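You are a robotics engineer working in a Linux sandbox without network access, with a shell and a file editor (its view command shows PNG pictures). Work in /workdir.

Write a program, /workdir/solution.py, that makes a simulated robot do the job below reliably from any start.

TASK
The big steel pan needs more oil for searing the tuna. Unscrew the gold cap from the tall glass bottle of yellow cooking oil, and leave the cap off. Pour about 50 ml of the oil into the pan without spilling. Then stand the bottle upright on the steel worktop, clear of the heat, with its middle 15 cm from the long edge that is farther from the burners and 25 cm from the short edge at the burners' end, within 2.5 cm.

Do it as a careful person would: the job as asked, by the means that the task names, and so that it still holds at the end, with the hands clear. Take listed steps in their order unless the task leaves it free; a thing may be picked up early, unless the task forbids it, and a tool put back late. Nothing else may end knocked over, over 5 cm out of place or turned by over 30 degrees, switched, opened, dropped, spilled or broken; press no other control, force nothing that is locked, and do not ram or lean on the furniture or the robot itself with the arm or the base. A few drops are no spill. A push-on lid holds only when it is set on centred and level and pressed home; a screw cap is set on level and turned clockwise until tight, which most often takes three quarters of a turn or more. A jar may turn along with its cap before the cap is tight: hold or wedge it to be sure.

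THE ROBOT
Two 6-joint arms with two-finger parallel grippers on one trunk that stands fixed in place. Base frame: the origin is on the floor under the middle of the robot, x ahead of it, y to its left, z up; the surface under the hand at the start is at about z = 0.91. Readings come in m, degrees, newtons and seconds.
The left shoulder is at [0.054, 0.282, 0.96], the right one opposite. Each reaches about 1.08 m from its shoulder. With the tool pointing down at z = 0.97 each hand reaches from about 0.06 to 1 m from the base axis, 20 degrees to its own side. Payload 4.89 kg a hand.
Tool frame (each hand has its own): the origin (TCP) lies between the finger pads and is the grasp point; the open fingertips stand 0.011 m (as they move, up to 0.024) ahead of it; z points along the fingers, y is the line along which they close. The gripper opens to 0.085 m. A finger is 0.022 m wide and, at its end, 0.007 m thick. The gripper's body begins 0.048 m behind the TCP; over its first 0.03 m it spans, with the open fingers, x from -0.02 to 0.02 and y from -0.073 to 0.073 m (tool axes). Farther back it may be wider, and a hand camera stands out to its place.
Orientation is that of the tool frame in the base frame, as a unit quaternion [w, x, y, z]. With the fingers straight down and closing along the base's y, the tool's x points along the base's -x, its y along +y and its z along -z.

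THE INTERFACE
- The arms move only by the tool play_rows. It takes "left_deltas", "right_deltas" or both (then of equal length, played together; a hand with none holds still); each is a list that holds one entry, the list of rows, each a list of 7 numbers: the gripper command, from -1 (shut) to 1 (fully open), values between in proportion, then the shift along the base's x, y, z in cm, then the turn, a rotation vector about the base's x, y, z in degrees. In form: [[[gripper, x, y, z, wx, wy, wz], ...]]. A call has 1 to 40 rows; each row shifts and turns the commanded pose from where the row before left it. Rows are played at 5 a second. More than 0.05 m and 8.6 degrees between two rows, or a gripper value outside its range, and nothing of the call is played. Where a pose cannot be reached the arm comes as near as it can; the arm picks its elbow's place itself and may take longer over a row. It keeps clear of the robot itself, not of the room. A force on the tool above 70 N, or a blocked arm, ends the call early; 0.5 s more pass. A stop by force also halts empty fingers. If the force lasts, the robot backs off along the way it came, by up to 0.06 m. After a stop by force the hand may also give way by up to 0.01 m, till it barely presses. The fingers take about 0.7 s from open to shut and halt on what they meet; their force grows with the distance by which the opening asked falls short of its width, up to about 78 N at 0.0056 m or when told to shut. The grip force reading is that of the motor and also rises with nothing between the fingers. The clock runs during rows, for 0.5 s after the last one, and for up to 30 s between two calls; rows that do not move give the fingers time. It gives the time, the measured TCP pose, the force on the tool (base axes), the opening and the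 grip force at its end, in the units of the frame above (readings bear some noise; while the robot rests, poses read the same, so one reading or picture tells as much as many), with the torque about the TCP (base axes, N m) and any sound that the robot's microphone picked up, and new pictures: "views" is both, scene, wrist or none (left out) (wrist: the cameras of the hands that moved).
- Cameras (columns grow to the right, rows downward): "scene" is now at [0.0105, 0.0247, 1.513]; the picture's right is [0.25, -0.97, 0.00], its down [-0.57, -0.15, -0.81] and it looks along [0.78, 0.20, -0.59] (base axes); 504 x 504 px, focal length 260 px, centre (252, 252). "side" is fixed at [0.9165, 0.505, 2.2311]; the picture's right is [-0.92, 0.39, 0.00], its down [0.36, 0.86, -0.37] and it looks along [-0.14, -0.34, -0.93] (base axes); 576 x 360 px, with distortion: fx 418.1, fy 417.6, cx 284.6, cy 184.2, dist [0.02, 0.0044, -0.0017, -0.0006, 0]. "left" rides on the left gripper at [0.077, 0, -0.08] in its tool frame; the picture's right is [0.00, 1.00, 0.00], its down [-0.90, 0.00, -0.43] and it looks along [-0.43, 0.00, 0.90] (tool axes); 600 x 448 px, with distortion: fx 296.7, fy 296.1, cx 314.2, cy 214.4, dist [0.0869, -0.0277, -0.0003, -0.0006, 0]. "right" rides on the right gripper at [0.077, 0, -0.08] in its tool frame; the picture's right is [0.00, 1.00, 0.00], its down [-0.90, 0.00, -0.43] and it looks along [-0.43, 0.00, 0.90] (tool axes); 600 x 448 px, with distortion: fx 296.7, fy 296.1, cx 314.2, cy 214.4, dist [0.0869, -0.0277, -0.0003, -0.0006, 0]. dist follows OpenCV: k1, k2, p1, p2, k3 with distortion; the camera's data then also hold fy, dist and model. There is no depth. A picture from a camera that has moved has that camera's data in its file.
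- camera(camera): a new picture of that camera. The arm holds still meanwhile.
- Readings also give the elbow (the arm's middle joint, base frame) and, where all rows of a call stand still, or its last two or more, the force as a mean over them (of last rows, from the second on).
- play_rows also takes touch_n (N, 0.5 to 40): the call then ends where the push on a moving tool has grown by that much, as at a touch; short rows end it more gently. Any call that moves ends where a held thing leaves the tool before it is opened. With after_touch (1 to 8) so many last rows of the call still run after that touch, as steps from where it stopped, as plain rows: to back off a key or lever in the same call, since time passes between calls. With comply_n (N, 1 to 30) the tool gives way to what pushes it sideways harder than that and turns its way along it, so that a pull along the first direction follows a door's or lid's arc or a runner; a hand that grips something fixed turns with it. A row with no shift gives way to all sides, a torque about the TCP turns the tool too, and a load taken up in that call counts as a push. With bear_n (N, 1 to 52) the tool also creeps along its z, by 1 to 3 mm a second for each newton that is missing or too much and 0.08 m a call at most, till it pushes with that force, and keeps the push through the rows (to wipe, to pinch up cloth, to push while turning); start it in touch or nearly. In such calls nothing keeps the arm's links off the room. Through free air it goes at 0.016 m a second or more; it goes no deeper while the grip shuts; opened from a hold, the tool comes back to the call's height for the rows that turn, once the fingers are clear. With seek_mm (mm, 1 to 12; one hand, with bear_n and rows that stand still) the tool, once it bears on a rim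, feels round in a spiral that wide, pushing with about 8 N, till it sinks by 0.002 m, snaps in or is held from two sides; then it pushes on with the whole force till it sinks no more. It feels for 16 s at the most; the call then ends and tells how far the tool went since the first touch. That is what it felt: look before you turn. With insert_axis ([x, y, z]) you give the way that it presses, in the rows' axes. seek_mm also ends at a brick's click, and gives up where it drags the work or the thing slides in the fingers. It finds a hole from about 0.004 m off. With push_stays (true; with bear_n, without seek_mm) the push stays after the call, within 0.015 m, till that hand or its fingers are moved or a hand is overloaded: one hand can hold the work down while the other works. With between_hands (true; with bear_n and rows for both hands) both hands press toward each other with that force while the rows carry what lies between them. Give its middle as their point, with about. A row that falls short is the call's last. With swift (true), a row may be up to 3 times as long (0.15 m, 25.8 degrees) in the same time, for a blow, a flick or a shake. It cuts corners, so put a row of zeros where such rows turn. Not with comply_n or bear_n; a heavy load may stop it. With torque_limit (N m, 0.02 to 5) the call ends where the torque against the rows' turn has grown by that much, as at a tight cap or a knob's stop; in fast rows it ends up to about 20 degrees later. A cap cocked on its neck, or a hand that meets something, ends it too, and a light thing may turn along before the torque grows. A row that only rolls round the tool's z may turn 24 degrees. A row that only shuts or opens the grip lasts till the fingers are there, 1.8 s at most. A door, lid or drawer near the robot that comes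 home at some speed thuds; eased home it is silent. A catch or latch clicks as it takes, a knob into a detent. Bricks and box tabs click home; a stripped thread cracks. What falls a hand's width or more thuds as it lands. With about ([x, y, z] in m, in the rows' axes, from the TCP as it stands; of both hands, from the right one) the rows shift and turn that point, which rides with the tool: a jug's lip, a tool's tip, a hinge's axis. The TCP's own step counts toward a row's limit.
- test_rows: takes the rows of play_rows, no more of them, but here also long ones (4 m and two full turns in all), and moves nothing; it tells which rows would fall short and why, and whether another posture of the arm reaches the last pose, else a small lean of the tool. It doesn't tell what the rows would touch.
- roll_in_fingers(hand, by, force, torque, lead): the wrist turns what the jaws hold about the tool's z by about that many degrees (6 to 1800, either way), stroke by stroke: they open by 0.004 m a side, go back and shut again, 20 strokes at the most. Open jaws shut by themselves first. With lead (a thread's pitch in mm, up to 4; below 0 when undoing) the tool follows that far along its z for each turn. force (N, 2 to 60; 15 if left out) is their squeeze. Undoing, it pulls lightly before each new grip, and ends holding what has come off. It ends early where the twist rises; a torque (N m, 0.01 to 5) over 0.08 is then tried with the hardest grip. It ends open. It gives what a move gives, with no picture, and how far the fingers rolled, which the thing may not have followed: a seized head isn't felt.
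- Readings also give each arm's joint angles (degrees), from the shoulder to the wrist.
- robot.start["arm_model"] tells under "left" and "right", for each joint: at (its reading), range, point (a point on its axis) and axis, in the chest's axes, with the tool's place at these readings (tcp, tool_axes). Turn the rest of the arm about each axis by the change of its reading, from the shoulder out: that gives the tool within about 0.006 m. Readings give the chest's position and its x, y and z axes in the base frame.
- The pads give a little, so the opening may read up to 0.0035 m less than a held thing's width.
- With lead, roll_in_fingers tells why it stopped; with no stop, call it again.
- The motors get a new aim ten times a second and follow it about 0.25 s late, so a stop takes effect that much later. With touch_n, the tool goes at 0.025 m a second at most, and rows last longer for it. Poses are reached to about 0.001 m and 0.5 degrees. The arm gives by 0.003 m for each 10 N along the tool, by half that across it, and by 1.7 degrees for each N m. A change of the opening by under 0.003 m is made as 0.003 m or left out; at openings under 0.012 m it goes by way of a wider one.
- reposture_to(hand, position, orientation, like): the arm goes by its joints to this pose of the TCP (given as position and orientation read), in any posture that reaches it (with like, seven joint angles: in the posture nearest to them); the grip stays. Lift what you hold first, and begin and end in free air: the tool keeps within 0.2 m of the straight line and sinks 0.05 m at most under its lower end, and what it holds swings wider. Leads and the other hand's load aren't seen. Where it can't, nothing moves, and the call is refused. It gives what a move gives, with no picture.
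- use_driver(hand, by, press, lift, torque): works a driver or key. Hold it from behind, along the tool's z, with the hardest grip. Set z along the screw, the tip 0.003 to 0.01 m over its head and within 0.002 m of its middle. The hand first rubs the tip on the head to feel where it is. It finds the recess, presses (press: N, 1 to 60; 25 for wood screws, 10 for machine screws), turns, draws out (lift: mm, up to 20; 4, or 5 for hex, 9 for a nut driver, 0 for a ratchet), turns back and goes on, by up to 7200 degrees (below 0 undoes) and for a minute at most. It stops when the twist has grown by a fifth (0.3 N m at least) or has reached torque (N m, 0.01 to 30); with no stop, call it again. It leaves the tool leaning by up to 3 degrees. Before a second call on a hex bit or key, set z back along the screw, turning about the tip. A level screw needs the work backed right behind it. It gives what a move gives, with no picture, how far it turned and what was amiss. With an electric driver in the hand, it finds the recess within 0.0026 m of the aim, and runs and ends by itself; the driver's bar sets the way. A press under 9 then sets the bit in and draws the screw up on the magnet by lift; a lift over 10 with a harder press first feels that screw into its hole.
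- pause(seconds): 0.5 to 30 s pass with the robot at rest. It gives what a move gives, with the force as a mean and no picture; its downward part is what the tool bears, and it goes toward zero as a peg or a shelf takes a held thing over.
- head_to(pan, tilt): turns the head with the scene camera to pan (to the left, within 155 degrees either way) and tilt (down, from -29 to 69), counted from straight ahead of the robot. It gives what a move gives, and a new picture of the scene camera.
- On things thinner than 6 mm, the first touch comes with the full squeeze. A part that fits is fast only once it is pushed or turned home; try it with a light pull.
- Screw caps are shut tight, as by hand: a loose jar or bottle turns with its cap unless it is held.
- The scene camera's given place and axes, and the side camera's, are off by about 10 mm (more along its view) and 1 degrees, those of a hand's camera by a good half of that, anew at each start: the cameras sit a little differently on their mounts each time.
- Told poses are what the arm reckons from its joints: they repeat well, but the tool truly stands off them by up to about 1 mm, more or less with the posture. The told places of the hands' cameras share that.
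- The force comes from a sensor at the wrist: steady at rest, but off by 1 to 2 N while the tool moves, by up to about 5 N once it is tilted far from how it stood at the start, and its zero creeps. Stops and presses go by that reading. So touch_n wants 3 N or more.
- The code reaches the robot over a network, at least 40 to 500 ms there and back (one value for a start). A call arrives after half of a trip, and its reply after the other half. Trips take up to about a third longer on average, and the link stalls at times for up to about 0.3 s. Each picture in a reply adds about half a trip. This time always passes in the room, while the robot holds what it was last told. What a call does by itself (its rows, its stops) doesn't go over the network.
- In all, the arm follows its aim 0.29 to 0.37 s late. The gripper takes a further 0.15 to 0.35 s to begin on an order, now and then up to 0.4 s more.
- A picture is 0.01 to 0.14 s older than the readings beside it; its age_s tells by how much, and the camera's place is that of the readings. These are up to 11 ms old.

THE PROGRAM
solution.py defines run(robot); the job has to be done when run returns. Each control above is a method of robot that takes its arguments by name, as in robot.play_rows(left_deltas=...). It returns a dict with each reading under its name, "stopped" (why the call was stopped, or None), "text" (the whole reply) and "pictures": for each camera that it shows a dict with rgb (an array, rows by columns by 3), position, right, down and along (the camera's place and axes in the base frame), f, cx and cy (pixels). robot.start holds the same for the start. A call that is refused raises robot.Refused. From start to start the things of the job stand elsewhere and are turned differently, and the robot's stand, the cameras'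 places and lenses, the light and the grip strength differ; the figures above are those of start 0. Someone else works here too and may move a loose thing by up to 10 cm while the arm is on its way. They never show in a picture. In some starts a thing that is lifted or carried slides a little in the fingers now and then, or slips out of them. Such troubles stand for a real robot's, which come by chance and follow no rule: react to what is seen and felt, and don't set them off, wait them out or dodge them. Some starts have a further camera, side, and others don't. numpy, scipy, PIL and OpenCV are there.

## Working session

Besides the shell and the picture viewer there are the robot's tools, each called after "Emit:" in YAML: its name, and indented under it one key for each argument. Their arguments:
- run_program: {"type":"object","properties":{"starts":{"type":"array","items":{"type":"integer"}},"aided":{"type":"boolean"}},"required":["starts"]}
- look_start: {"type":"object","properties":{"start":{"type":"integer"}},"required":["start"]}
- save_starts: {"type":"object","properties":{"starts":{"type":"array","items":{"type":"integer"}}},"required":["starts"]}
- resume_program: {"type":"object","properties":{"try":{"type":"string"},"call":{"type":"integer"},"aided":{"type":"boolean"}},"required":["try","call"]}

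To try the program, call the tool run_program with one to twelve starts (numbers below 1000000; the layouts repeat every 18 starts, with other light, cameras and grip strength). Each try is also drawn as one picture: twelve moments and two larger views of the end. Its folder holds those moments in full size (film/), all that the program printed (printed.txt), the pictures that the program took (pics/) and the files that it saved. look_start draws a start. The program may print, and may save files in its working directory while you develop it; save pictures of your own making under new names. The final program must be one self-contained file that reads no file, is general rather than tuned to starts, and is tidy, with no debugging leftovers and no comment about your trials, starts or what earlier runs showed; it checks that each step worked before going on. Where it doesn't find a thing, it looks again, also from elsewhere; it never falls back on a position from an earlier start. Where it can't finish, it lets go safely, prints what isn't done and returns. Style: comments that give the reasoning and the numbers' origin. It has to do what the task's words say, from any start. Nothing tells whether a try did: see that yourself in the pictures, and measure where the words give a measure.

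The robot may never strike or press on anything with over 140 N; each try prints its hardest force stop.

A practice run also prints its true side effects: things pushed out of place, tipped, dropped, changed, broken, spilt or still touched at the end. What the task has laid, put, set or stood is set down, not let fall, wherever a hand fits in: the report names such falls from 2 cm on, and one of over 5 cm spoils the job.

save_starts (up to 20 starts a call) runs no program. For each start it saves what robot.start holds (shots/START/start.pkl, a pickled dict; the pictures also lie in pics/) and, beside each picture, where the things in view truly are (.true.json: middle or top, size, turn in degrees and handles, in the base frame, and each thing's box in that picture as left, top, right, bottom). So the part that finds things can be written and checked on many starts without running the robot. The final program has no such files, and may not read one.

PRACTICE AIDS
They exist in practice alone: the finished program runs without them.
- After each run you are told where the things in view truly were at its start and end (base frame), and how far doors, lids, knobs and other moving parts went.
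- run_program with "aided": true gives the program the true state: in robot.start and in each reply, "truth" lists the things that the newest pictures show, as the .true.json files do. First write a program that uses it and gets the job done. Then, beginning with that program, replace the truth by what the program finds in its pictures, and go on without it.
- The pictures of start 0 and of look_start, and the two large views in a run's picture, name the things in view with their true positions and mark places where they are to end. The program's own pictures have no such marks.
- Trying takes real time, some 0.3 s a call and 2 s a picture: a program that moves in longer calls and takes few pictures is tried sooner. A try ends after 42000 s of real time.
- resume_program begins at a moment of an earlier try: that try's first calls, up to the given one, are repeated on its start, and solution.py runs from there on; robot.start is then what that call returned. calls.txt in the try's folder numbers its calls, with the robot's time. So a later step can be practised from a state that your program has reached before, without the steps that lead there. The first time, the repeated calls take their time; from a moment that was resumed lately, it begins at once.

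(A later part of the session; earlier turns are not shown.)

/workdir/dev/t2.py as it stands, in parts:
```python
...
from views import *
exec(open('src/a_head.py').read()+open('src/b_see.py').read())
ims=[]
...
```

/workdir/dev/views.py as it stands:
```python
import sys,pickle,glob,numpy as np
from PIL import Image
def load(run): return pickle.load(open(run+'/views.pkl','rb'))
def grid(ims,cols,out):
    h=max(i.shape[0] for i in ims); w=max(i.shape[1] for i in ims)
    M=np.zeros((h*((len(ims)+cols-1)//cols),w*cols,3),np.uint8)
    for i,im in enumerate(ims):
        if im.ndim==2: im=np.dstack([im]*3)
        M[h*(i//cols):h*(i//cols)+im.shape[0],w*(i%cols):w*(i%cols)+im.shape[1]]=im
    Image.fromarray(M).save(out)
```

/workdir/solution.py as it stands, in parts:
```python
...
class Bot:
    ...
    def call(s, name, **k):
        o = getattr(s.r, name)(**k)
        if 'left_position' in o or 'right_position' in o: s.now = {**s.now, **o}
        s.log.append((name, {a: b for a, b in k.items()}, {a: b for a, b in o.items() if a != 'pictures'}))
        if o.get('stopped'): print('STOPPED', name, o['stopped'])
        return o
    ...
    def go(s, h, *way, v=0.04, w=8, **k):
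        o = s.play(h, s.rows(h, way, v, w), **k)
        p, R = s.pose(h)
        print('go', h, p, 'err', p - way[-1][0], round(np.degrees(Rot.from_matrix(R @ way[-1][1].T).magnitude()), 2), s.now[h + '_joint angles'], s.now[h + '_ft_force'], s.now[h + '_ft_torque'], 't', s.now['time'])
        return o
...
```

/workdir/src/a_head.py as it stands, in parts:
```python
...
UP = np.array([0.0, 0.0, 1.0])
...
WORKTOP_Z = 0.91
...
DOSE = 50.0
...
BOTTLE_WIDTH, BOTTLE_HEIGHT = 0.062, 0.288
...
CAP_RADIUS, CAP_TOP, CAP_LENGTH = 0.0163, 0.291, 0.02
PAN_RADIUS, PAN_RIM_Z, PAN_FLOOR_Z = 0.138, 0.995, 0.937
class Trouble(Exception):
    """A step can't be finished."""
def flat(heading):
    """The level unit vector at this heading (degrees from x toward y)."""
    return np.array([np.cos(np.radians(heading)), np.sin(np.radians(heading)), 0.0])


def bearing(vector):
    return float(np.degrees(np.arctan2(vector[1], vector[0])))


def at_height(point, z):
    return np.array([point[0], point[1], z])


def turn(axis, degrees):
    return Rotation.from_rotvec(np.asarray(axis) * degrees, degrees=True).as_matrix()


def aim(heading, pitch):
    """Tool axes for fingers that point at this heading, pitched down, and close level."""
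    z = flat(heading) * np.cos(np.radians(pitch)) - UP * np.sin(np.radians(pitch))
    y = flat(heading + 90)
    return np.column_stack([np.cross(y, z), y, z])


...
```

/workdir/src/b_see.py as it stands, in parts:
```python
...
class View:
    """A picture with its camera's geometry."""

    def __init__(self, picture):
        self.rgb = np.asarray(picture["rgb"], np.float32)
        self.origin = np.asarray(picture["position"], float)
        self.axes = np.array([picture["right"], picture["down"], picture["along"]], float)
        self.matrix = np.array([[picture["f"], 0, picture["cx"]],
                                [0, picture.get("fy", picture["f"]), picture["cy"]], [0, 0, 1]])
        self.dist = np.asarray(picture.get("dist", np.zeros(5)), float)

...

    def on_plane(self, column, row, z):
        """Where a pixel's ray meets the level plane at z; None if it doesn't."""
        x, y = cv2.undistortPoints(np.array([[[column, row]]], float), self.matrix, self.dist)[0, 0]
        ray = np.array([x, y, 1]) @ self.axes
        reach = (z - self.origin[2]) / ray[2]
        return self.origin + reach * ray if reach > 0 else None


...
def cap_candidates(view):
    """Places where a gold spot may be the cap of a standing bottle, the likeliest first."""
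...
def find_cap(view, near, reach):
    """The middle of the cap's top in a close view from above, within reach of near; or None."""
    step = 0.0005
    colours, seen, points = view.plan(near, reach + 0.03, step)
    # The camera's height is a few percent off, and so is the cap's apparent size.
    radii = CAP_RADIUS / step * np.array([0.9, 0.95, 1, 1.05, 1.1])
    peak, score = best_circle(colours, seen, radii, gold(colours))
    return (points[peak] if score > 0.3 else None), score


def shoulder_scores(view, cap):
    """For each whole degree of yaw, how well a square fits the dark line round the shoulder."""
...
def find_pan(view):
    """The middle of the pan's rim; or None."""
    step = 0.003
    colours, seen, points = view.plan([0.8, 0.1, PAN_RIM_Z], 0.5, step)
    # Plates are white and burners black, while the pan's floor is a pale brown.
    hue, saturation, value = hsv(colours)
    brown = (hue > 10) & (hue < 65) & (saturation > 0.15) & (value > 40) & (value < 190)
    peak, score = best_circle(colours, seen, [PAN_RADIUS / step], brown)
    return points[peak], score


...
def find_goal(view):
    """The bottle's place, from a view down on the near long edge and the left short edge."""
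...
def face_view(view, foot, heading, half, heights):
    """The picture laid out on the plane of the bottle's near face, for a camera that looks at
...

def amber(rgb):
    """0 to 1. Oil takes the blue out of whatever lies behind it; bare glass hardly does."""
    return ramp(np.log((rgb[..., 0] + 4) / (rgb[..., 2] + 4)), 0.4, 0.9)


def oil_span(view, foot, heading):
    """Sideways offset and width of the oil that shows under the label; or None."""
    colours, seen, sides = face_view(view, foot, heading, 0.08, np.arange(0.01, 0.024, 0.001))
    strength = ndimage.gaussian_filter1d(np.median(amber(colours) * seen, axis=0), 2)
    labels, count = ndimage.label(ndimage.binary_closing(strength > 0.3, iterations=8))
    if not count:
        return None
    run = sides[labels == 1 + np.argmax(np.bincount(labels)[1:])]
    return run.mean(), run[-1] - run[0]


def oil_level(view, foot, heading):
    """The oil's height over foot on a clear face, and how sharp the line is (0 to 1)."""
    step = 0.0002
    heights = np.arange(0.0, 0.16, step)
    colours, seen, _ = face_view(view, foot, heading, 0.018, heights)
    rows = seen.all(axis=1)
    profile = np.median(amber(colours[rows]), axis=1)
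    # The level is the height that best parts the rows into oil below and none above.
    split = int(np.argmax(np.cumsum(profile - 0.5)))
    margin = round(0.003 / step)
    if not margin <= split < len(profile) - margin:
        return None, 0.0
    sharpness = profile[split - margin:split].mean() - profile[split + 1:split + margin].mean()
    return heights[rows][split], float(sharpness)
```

View /workdir/tmp/a.png

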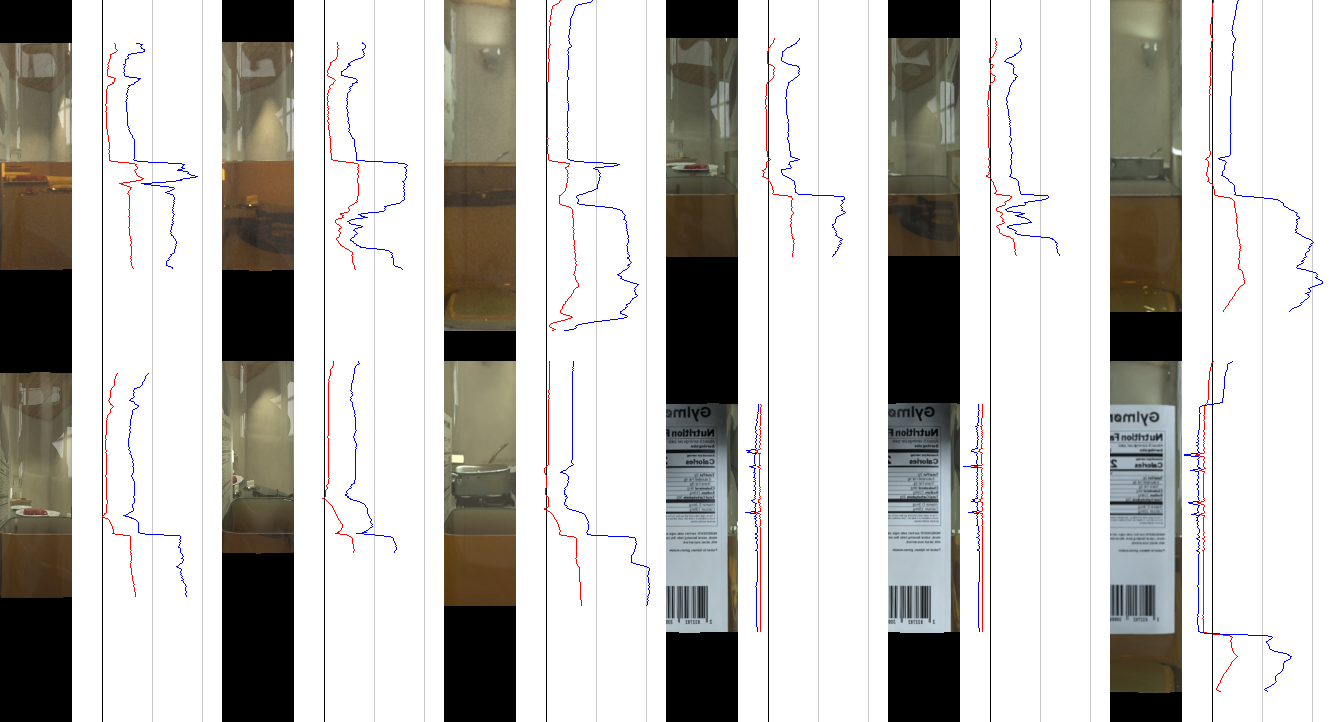

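```bash
cd /workdir && python3 - <<'EOF'
s=open('src/b_see.py').read()
s=s.replace('''    def __init__(self, picture):
        self.rgb = np.asarray(picture["rgb"], np.float32)
        self.origin = np.asarray(picture["position"], float)
''','''    def __init__(self, picture, shift=0.0):
        self.rgb = np.asarray(picture["rgb"], np.float32)
        self.origin = np.asarray(picture["position"], float) + shift
''')
s=s.replace('''    def on_plane(self, column, row, z):
        """Where a pixel's ray meets the level plane at z; None if it doesn't."""
        x, y = cv2.undistortPoints(np.array([[[column, row]]], float), self.matrix, self.dist)[0, 0]
        ray = np.array([x, y, 1]) @ self.axes
''','''    def ray(self, column, row):
        x, y = cv2.undistortPoints(np.array([[[column, row]]], float), self.matrix, self.dist)[0, 0]
        return np.array([x, y, 1]) @ self.axes

    def on_plane(self, column, row, z):
        """Where a pixel's ray meets the level plane at z; None if it doesn't."""
        ray = self.ray(column, row)
''')
s=s.replace("return (points[peak] if score > 0.3 else None), score","return points[peak] if score > 0.3 else None")
s=s.replace("    return points[peak], score\n","    return points[peak] if score > 0.3 else None\n")
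a=s.index('def amber(')
s=s[:a]+'''def amber(rgb):
    """Oil takes green and blue out of what lies behind it: about 1, against 0.3 for glass."""
    shade = np.log(rgb + 4)
    return 2 * shade[..., 0] - shade[..., 1] - shade[..., 2]


def find_foot(view, foot, heading):
    """Where the bottle stands, by the oil that shows under its label in a level view; or None."""
    heights = np.arange(-0.012, 0.026, 0.0005)
    colours, seen, sides = face_view(view, foot, heading, 0.08, heights)
    strength = ndimage.gaussian_filter(amber(colours), 1.5)
    steel = np.percentile(strength[seen], 25)
    oil = seen & (strength > steel + 0.3)
    labels, count = ndimage.label(ndimage.binary_closing(oil[heights > 0.01].mean(axis=0) > 0.3, iterations=8))
    if not count:
        return None
    columns = labels == 1 + np.argmax(np.bincount(labels)[1:])
    if not 0.65 < np.ptp(sides[columns]) / BOTTLE_WIDTH < 1.2:
        return None
    # A foot that stands farther off than thought shows higher up, by similar triangles.
    bottom = heights[np.argmax(oil[:, columns].mean(axis=1) > 0.4)]
    point = foot - flat(heading) * BOTTLE_WIDTH / 2 + flat(heading + 90) * sides[columns].mean() + bottom * UP
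    ray = point - view.origin
    return view.origin + ray * (WORKTOP_Z - view.origin[2]) / ray[2] + flat(heading) * BOTTLE_WIDTH / 2


def print_share(view, foot, heading):
    """The share of dark strokes where both labels carry text; bare glass has next to none."""
    colours, seen, _ = face_view(view, foot, heading, 0.02, np.arange(0.092, 0.125, 0.00025))
    shade = ndimage.gaussian_filter(np.log(colours[..., 2] + 10), 1)
    strokes = ndimage.grey_closing(shade, size=13) - shade > 0.25
    return float(np.mean(strokes[ndimage.binary_erosion(seen, iterations=8)]))


def oil_level(view, foot, heading):
    """The oil's height over foot, seen through a clear face; or None."""
    step = 0.0002
    heights = np.arange(-0.02, 0.16, step)
    colours, seen, _ = face_view(view, foot, heading, 0.018, heights)
    rows = seen.all(axis=1)
    blur = 0.0008 / step
    fall = -ndimage.gaussian_filter1d(amber(colours[rows]), blur, axis=0, order=1, mode="nearest")
    # The level runs right across the face, unlike things behind it. Scaled to the step's height.
    fall = np.median(fall, axis=1) * blur * np.sqrt(2 * np.pi)
    peaks = (fall == ndimage.maximum_filter1d(fall, 15)) & (fall > max(0.2, 0.4 * fall.max()))
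    # Dark things behind the oil make further steps, but only below the level.
    return float(heights[rows][peaks][-1]) if peaks.any() else None


def camera_shift(view, position, axes, gap):
    """How far a hand's camera sits from its told place (tool axes), by where the corners of
    the open fingertips show against the worktop; or None."""
    shade = ndimage.gaussian_filter(view.rgb.max(axis=2), 0.7)
    corners, rays = [], []
    for side in (-1, 1):
        # A finger is 0.022 m wide and its tip stands 0.011 m ahead of the TCP.
        corner = position + axes @ [0.011, side * gap / 2, 0.011]
        told = view.matrix @ view.axes @ (corner - view.origin)
        left, top = (max(0, round(v) - 70) for v in told[:2] / told[2])
        window = shade[top:top + 140, left:left + 140]
        labels, count = ndimage.label(window < 0.6 * np.median(window[:40]))
        if not count:
            return None
        rows, columns = np.nonzero(labels == 1 + np.argmax(np.bincount(labels.ravel())[1:]))
        # The corner is the finger's pixel farthest up and inward.
        tip = rows + side * columns <= np.min(rows + side * columns) + 1
        corners.append(corner)
        rays.append(view.ray(left + columns[tip].mean() - side, top + rows[tip].mean() - 1))
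    across = [np.eye(3) - np.outer(ray, ray) / (ray @ ray) for ray in rays]
    origin = np.linalg.solve(sum(across), sum(a @ corner for a, corner in zip(across, corners)))
    miss = np.linalg.norm(across[0] @ (origin - corners[0]))
    shift = (origin - view.origin) @ axes
    return shift if miss < 0.002 and np.linalg.norm(shift) < 0.03 else None


'''
open('src/b_see.py','w').write(s)
EOF
cat > src/c_move.py <<'EOF'
# ---------------------------------------------------------------------------------------------
# Moving

OPEN, SHUT = 1.0, -1.0
# Steps per row (m, degrees): with an empty hand, with the bottle, and close to things.
FREE, CARRY, NEAR = (0.035, 7.0), (0.015, 4.0), (0.008, 3.0)


class Hand:
    """One arm with its gripper and camera. Rows add up on the commanded pose, which is kept
    here, so that a pose asked for twice is the same pose."""

    def __init__(self, robot, side):
        self.robot, self.side = robot, side
        self.reading = robot.start
        self.grip = OPEN
        self.camera_shift = np.zeros(3)
        self.commanded = self.pose
        model = robot.start["arm_model"][side]
        self.base = np.add(robot.start["chest position"], model["point"][0])

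    def read(self, name):
        return self.reading[f"{self.side}_{name}"]

    @property
    def pose(self):
        w, x, y, z = self.read("orientation")
        return np.array(self.read("position")), Rotation.from_quat([x, y, z, w]).as_matrix()

    @property
    def gap(self):
        return self.read("finger_gap")

    def look(self):
        picture = self.robot.camera(camera=self.side)["pictures"][self.side]
        return View(picture, self.pose[1] @ self.camera_shift)

    def rows_through(self, poses, pace):
        rows = []
        position, axes = self.commanded
        for next_position, next_axes in poses:
            shift = np.asarray(next_position) - position
            swing = Rotation.from_matrix(next_axes @ axes.T).as_rotvec(degrees=True)
            count = max(1, int(np.ceil(max(np.linalg.norm(shift) / pace[0], np.linalg.norm(swing) / pace[1]))))
            rows += [[self.grip, *(100 * shift / count).tolist(), *(swing / count).tolist()]] * count
            position, axes = np.asarray(next_position), next_axes
        return rows

    def follow(self, poses, pace, **options):
        """Plays the way through the poses. Returns "done", "stopped" or "short"."""
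        rows = self.rows_through(poses, pace)
        for first in range(0, len(rows), 40):
            deltas = {f"{self.side}_deltas": [rows[first:first + 40]]}
            self.reading = self.robot.play_rows(**deltas, **options)
            short = "out of reach" in self.reading["text"]
            if self.reading["stopped"] or short:
                self.commanded = self.pose
                return "short" if short else "stopped"
        self.commanded = np.asarray(poses[-1][0], float), poses[-1][1]
        if np.linalg.norm(self.pose[0] - self.commanded[0]) > 0.012:
            self.commanded = self.pose
            return "short"
        return "done"

    def move(self, *poses, pace=FREE):
        outcome = self.follow(poses, pace)
        if outcome != "done":
            raise Trouble(f"the {self.side} arm didn't get to {np.round(poses[-1][0], 2)}: "
                          f"{self.reading['stopped'] or 'out of reach'}")

    def shift(self, by, pace=NEAR):
        self.move((self.commanded[0] + by, self.commanded[1]), pace=pace)

    def feel(self, by, force):
        """Shifts slowly till something pushes back; tells whether it did."""
        axes = self.commanded[1]
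        outcome = self.follow([(self.commanded[0] + by, axes)], (0.003, 3.0), touch_n=force)
        if outcome == "short":
            raise Trouble(f"the {self.side} arm is at the end of its reach")
        self.commanded = self.commanded[0], axes
        return outcome == "stopped"

    def jaws(self, grip):
        self.grip = grip
        self.follow([self.commanded], NEAR)


EOF
cat > src/d_job.py <<'EOF'
# ---------------------------------------------------------------------------------------------
# The job

# The hand's camera leans 25 degrees against the fingers, so with this pitch it looks level at
# the oil; the pitch also keeps the wrist well over the worktop.
PITCH = 25
# Near the bottle's centre of mass, with 7 cm of straight wall above in case it slides.
GRIP_HEIGHT = 0.12
# The TCP stops this much short of the bottle's axis, which leaves the palm 5 mm of room.
GRIP_SHORT = 0.003
STAND_OFF = 0.10
# The bottle is opened and gauged where both arms reach with ease, on the worktop's free part.
# With this heading the left arm stays on its own side.
STATION, STATION_HEADING = np.array([0.55, 0.0, WORKTOP_Z]), -70
# The fingertips then pass 5 cm over the cap, and an arm that points down reaches 0.7 m.
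LOOK_Z, LOOK_REACH = WORKTOP_Z + 0.36, 0.70
RIGHT_REST = np.array([0.36, -0.44, 1.31]), aim(0, 90)
LEFT_REST = np.array([0.40, 0.27, 1.31]), aim(0, 90)
CAP_SPOT = np.array([0.40, -0.26, WORKTOP_Z])

# The bottle tips 65 degrees to the left of the fingers: one pad then bears it from below, and
# the wrist stays above the pan and away from its singular posture.
POUR_HEADING, POUR_TOWARD = -55, 10
# The lower finger's knuckle, 0.073 m under the bottle's axis, then clears the pan's rim.
MOUTH_Z = PAN_RIM_Z + 0.075
ML_PER_M = 2950.0
ENOUGH = DOSE - 5


def grip_pose(foot, heading, height=GRIP_HEIGHT, back=0.0):
    return foot + height * UP - flat(heading) * (GRIP_SHORT + back), aim(heading, PITCH)


def dip_angle(volume, dose):
    return 92.5 - (volume - 220) / 32 + dose / 15


class Job:
    def __init__(self, robot):
        self.robot = robot
        self.left, self.right = Hand(robot, "left"), Hand(robot, "right")
        self.goal = None
        self.poured = 0.0
        # While the left hand holds the bottle: the middle of its foot in the tool's frame.
        self.held = None

    # -- Looking about

    def survey(self):
        """Finds the bottle's place from the worktop's edges, and the left camera's true seat."""
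        left = self.left
        self.right.move(RIGHT_REST)
        for spot in ([0.5, 0.3, 1.27], [0.55, 0.38, 1.25], [0.47, 0.38, 1.22]):
            left.move((at_height(left.commanded[0], 1.31), left.commanded[1]), (spot, aim(-90, 90)))
            shift = camera_shift(left.look(), *left.pose, left.gap)
            if shift is not None:
                left.camera_shift = shift
                break
        else:
            raise Trouble("the left camera doesn't show its fingertips")
        goals = []
        for x, y, heading in ((0.38, 0.36, -60), (0.36, 0.25, 0), (0.3, 0.35, 0), (0.42, 0.15, 20)):
            left.move(([x, y, 1.31], aim(heading, 90)))
            goal = find_goal(left.look())
            if goal is None:
                continue
            agreeing = [other for other in goals if np.linalg.norm(other - goal) < 0.025]
            goals.append(goal)
            if agreeing:
                self.goal = np.mean([goal, *agreeing], axis=0)
                return left.move(LEFT_REST)
        raise Trouble("the worktop's corner wasn't found")

    def over(self, spot):
        """The right hand's place for a look down at spot, and the heading of its arm there."""
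        outward = at_height(spot - self.right.base, 0)
        heading = bearing(outward)
        place = self.right.base + flat(heading) * min(np.linalg.norm(outward), LOOK_REACH)
        return at_height(place, LOOK_Z), heading

    def sight_cap(self, near):
        """Looks down on the capped bottle twice, the hand turned by half a turn in between,
        which cancels the camera's offset. Returns the bottle's foot and yaw, or None."""
        right = self.right
        cap = at_height(near, WORKTOP_Z + CAP_TOP)
        for _ in range(3):
            place, heading = self.over(cap)
            views, caps = [], []
            for roll in (90, -90):
                right.move((place, aim(heading, 90)), (place, aim(heading + roll, 90)))
                views.append(right.look())
                caps.append(find_cap(views[-1], cap, 0.13))
            seen = [found for found in caps if found is not None]
            if not seen:
                return None
            if len(seen) == 2 and np.linalg.norm(seen[0] - seen[1]) < 0.045:
                cap = np.mean(seen, axis=0)
                if np.linalg.norm(self.over(cap)[0] - place) < 0.035:
                    scores = sum(shoulder_scores(view, found) for view, found in zip(views, caps))
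                    yaw = int(np.argmax(ndimage.gaussian_filter1d(scores, 1.5, mode="wrap")))
                    return at_height(cap, WORKTOP_Z), yaw
            else:
                cap = seen[-1]
        return None

    def rest_right(self):
        position, axes = self.right.commanded
        self.right.move((at_height(position, max(position[2], LOOK_Z)), axes), RIGHT_REST)

    def find_bottle(self):
        """The head's camera proposes places and the right hand's camera checks them; failing
        that, the hand searches the worktop itself."""
        def guesses():
            for pan in (-8, 15):
                self.rest_right()
                yield from cap_candidates(View(self.robot.head_to(pan=pan, tilt=35)["pictures"]["scene"]))[:2]
            yield from ([x, y, WORKTOP_Z] for y in (-0.3, -0.1, 0.1) for x in (0.45, 0.65))

        for guess in guesses():
            found = self.sight_cap(guess)
            if found:
                self.rest_right()
                return found
        raise Trouble("no standing bottle with a gold cap was found")

    def locate_pan(self):
        for x, y, heading in ((0.62, -0.22, 55), (0.68, -0.25, 70), (0.6, -0.3, 40)):
            self.right.move(([x, y, 1.3], aim(heading, 72)))
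            pan = find_pan(self.right.look())
            if pan is not None:
                return pan
        raise Trouble("the pan wasn't found")

    # -- Holding the bottle

    @property
    def heading(self):
        return bearing(self.left.commanded[1][:, 1]) - 90

    @property
    def foot(self):
        position, axes = self.left.pose
        return position + axes @ self.held

    def holding(self):
        return abs(self.left.gap - BOTTLE_WIDTH) < 0.003

    def note_hold(self, foot):
        position, axes = self.left.pose
        self.held = (at_height(foot, WORKTOP_Z) - position) @ axes

    def grasp(self, foot, heading):
        """From the stand-off: checks that the bottle is still there, goes in and shuts."""
        left = self.left
        for back in (STAND_OFF, 0.055):
            left.move(grip_pose(foot, heading, back=back), pace=NEAR)
            seen = find_foot(left.look(), foot, heading)
            if seen is None or np.linalg.norm(seen - foot) > 0.018:
                return False
            foot = foot + flat(heading + 90) * ((seen - foot) @ flat(heading + 90))
        if left.feel(grip_pose(foot, heading)[0] - left.commanded[0], 6):
            return False
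        # A bottle that is caught askew reads wider; a turn of the hand lays the pads flat.
        for twist in (0, 6, -6):
            left.move(grip_pose(foot, heading + twist), pace=NEAR)
            left.jaws(SHUT)
            if self.holding():
                self.note_hold(foot)
                return True
            missed = left.gap < BOTTLE_WIDTH
            left.jaws(OPEN)
            if missed:
                break
        return False

    def let_go(self):
        self.left.jaws(OPEN)
        self.held = None
        self.left.shift(-flat(self.heading) * STAND_OFF)

    def regrip(self, foot):
        """Takes the standing bottle anew at the right place."""
        self.left.jaws(OPEN)
        self.left.move(grip_pose(at_height(foot, WORKTOP_Z), self.heading), pace=NEAR)
        self.left.jaws(SHUT)
        if not self.holding():
            raise Trouble("the bottle is no longer between the fingers")
        self.note_hold(foot)

    def carried(self, foot, heading, clearance=0.015):
        """The hand's pose with the upright bottle this high over foot."""
        axes = aim(heading, PITCH)
        return at_height(foot, WORKTOP_Z + clearance) - axes @ self.held, axes

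    def set_down(self):
        """Lowers the bottle till the worktop bears it, which also tells if it has slid."""
        if not self.left.feel(-0.035 * UP, 5):
            raise Trouble("the bottle didn't meet the worktop")
        self.note_hold(self.foot)
        if self.left.pose[0][2] - WORKTOP_Z > GRIP_HEIGHT + 0.006 or not self.holding():
            self.regrip(self.foot)

    def carry(self, foot, heading):
        self.left.move(self.carried(self.foot, self.heading), pace=NEAR)
        self.left.move(self.carried(foot, heading), pace=CARRY)
        self.set_down()

    def fetch_bottle(self):
        """Brings the bottle to the station, held so that a clear face is toward the camera."""
        left = self.left
        for _ in range(4):
            foot, yaw = self.find_bottle()
            # Of the four faces, the one nearest to the arm's own plane, which passes 0.134 m
            # beside the wrist.
            outward = at_height(foot - left.base, 0)
            natural = bearing(outward) + np.degrees(np.arcsin(0.134 / np.linalg.norm(outward)))
            heading = natural + (yaw - natural + 45) % 90 - 45
            above = grip_pose(foot, heading, GRIP_HEIGHT + 0.2, STAND_OFF + 0.03)
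            left.move(above, grip_pose(foot, heading, back=STAND_OFF))
            if self.grasp(foot, heading):
                break
            left.move(grip_pose(foot, heading, back=STAND_OFF), pace=NEAR)
            left.move(above, LEFT_REST)
        else:
            raise Trouble("the bottle couldn't be grasped")
        if print_share(left.look(), self.foot, self.heading) < 0.05:
            return self.carry(STATION, STATION_HEADING)
        self.carry(STATION, STATION_HEADING + 90)
        self.let_go()
        left.move(*(grip_pose(STATION, STATION_HEADING + by, back=STAND_OFF) for by in range(75, -1, -15)))
        if not self.grasp(STATION, STATION_HEADING):
            raise Trouble("the bottle couldn't be taken by its labelled faces")

    # -- The cap

    def take_cap_off(self):
        right = self.right
        for _ in range(3):
            found = self.sight_cap(self.foot)
            if not found:
                raise Trouble("the cap isn't to be seen on the bottle")
            foot = found[0]
            if np.linalg.norm(foot - self.foot) > 0.005:
                self.regrip(foot)
                continue
            self.note_hold(foot)
            axes = aim(self.over(foot)[1], 90)
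            right.move((at_height(foot, LOOK_Z), axes), (foot + (CAP_TOP + 0.03) * UP, axes))
            if right.feel(-(0.03 + CAP_LENGTH / 2) * UP, 6):
                right.shift(0.05 * UP)
                continue
            for _ in range(2):
                right.reading = self.robot.roll_in_fingers(hand="right", by=-900, force=40, torque=2.0, lead=-3)
                if right.reading["stopped"]:
                    break
            right.commanded = right.pose
            if "come off" in (right.reading["stopped"] or ""):
                right.grip = SHUT
                right.shift(0.05 * UP)
                return self.put_cap_down()
            right.jaws(OPEN)
            right.shift(0.06 * UP)
        raise Trouble("the cap didn't come off")

    def put_cap_down(self):
        right = self.right
        position, axes = right.commanded
        roll = right.read("joint angles")[6]
        beside = position + flat(bearing(CAP_SPOT - position)) * 0.16
        right.move((beside, turn(UP, roll / 2) @ axes), (CAP_SPOT + 0.06 * UP, turn(UP, roll) @ axes))
        right.feel(-0.06 * UP, 4)
        right.jaws(OPEN)
        right.shift(0.15 * UP, FREE)
        right.look()
        self.rest_right()

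    # -- The oil

    def gauge(self):
        """The oil in the standing bottle (ml)."""
        for _ in range(3):
            level = oil_level(self.left.look(), self.foot, self.heading)
            if level is not None:
                return (level - 0.006) * ML_PER_M
        raise Trouble("the oil's level isn't to be seen")

    def tipped(self, pan, angle):
        """The hand's pose with the bottle tipped toward the pan by this angle."""
        toward = flat(POUR_TOWARD)
        start, upright = self.carried(pan - toward * 0.29, POUR_HEADING, 0.02)
        mouth = self.held + BOTTLE_HEIGHT * UP @ upright
        axes = turn(flat(POUR_TOWARD + 90), angle) @ upright
        level = at_height(pan - toward * 0.02, MOUTH_Z) - turn(flat(POUR_TOWARD + 90), 92) @ upright @ mouth
        share = np.sin(np.radians(90 * min(angle / 80, 1)))
        return start + (level - start) * [share ** 2, share ** 2, share], axes

    def dip(self, pan, angle):
        left = self.left
        left.move(self.carried(self.foot, self.heading), self.tipped(pan, 0), pace=CARRY)
        left.look()
        left.move(*(self.tipped(pan, a) for a in np.linspace(0, 72, 19)))
        down = [*np.linspace(72, angle - 4, 9)[1:], *(angle - np.array([2.5, 1.5, 0.75, 0.25])), *[angle] * 10]
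        back = angle - np.array([1, 3, 6, 10, 15, 20, 25, 30])
        left.move(*(self.tipped(pan, a) for a in [*down, *back]))
        left.move(*(self.tipped(pan, a) for a in np.linspace(back[-1], 0, 14)))
        left.move(self.carried(STATION, STATION_HEADING), pace=CARRY)
        self.set_down()

    def pour(self):
        full = volume = self.gauge()
        offset = 0.0
        for number in range(6):
            wanted = (DOSE - self.poured) * (0.5 if number == 0 else 1)
            angle = dip_angle(volume, wanted) + offset
            self.dip(self.locate_pan(), angle)
            left_over = self.gauge()
            offset = angle - dip_angle(volume, max(volume - left_over, 0))
            volume = left_over
            self.poured = full - volume
            if self.poured >= ENOUGH:
                return
        raise Trouble("the oil doesn't run as it should")

    def stand_bottle(self):
        self.rest_right()
        self.carry(self.goal, -95)
        self.let_go()
        seen = find_foot(self.left.look(), self.goal, self.heading)
        self.left.shift(0.15 * UP, FREE)


def run(robot):
    job = Job(robot)
    job.survey()
    job.fetch_bottle()
    job.take_cap_off()
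    job.pour()
    job.stand_bottle()
EOF
cat > dev/trace.py <<'EOF'

# ---- development tracing
import pickle as _pk, traceback as _tb, inspect as _ins
_LOG = open('trace.txt', 'w', buffering=1); _REC = []; _T = {'t': 0, 'truth': None}
def _f(x):
    if isinstance(x, (tuple, list)): return '(' + ' '.join(_f(v) for v in x) + ')'
    if isinstance(x, np.ndarray): return str(np.round(x, 4).tolist()) if x.size < 5 else '[..]'
    if isinstance(x, float): return '%.4f' % x
    return str(x) if isinstance(x, (int, str, bool, type(None))) else '.'
def _log(*a): print('%6.1f' % _T['t'], *a, file=_LOG)
def _wrap(name):
    fn = globals()[name]
    def w(*a, **k):
        r = fn(*a, **k); _log('  ', name, _f(a[1:]), '->', _f(r))
        _REC.append((name, {**a[0].__dict__, 'rgb': a[0].rgb.astype(np.uint8)}, a[1:], r, _T['truth'], _T['t'])); return r
    globals()[name] = w
for _n in ('cap_candidates', 'find_cap', 'find_pan', 'find_goal', 'find_foot', 'print_share', 'oil_level', 'camera_shift'): _wrap(_n)
def _wrapm(name):
    fn = getattr(Job, name)
    def w(s, *a, **k):
        _log(name, _f(a)); r = fn(s, *a, **k)
        _log('/' + name, _f(r), 'L', _f(s.left.pose[0]), s.left.gap, s.left.read('grip_force'), s.left.read('ft_force'), 'R', _f(s.right.pose[0]), s.right.gap); return r
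    setattr(Job, name, w)
for _n, _v in list(Job.__dict__.items()):
    if _ins.isfunction(_v) and _n not in ('__init__', 'over', 'holding', 'note_hold', 'carried', 'tipped', 'rest_right'): _wrapm(_n)
class _Spy:
    def __init__(s, r): s._r = r; s.start = r.start; s.Refused = r.Refused; s.log = []
    def __getattr__(s, n):
        def c(**k):
            o = getattr(s._r, n)(**k); _T['t'] = o.get('time', _T['t'])
            s.log.append((n, k, {a: b for a, b in o.items() if a != 'pictures'}))
            if o.get('pictures') and o.get('truth'):
                _T['truth'] = o['truth']; _log('    true', *[(t['name'][:6], t['centre'], t['yaw'], t['tilt']) for t in o['truth'] if t['name'] in ('lid', 'canola oil bottle')])
            if o.get('stopped') and 'as much as was asked' not in o['stopped']: _log('  STOP', n, o['stopped'])
            if 'out of reach' in o.get('text', ''): _log('  SHORT', [l for l in o['text'].split('\n') if 'reach' in l or 'joint angles' in l])
            for l in o.get('text', '').split('\n'):
                if 'sound' in l or 'heard' in l: _log('  SOUND', l)
            return o
        return c
_run = run
def run(robot):
    spy = _Spy(robot)
    try: _run(spy)
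    except Exception: _log(_tb.format_exc()); print(_tb.format_exc()[-300:])
    finally: _pk.dump(_REC, open('rec.pkl', 'wb')); _pk.dump(spy.log, open('log.pkl', 'wb'))
EOF
cat > dev/dry.py <<'EOF'

def _pour(self):
    self.gauge(); self.dip(self.locate_pan(), 77); self.gauge(); self.poured = 50
Job.pour = _pour
EOF
cat src/*.py dev/dry.py dev/trace.py > solution.py
cat > dev/t3.py <<'EOF'
import sys,json; sys.path.insert(0,'dev')
from views import *
exec(open('src/a_head.py').read()+open('src/b_see.py').read())
for r in sorted(glob.glob('runs/004*')):
    for t,c,p,tr,now in load(r):
        v=View(p); T={x['name']:x for x in tr}
        if t=='capdown':
            q=now['right_orientation']; print(r,camera_shift(v,np.array(now['right_position']),Rotation.from_quat([*q[1:],q[0]]).as_matrix(),now['right_finger_gap']))
        if t=='pan': f=find_pan(v); print('  pan',c,None if f is None else (f-np.array(T['saute pan']['centre'])+0.095*flat(38)).round(3))
        if c=='left' and t in('pre','held','gauge'):
            foot=np.array(T['canola oil bottle']['centre'])-UP*.144; h=bearing(v.axes[2])
            if t=='pre': f=find_foot(v,foot,h); print('  foot',None if f is None else (f-foot).round(4))
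            else: print('  ',t,round(print_share(v,foot,h),3),oil_level(v,foot,h))
EOF
python3 dev/t3.py
```

```text
  foot [0.01   0.0054 0.    ]
   held 0.0 0.08799999999999934
runs/004_start1 [ 0.00637747  0.00252534 -0.00345544]
   gauge 0.003 0.08899999999999934
  pan right [ 0.005 -0.006  0.002]
  pan scene [ 0.023 -0.009  0.002]
  foot [ 0.0079 -0.0076  0.    ]
   held 0.028 0.07239999999999944
runs/004_start2 [-0.00040541  0.00150157  0.01193548]
   gauge 0.017 0.07259999999999943
  pan right [0.008 0.    0.002]
  pan scene [-0.007 -0.006  0.002]
  foot [ 0.006  -0.0085  0.    ]
   held 0.056 0.08299999999999937
runs/004_start3 [-0.00214964  0.00344878 -0.00829207]
   gauge 0.04 0.08339999999999938
  pan right [-0.007 -0.027  0.002]
  pan scene [-0.028 -0.003  0.002]
  foot [-0.0087 -0.0045  0.    ]
   held 0.159 None
runs/004_start4 [0.00300223 0.00260351 0.00581257]
   gauge 0.167 None
  pan right [ 0.005 -0.006  0.002]
  pan scene [0.017 0.009 0.002]
```

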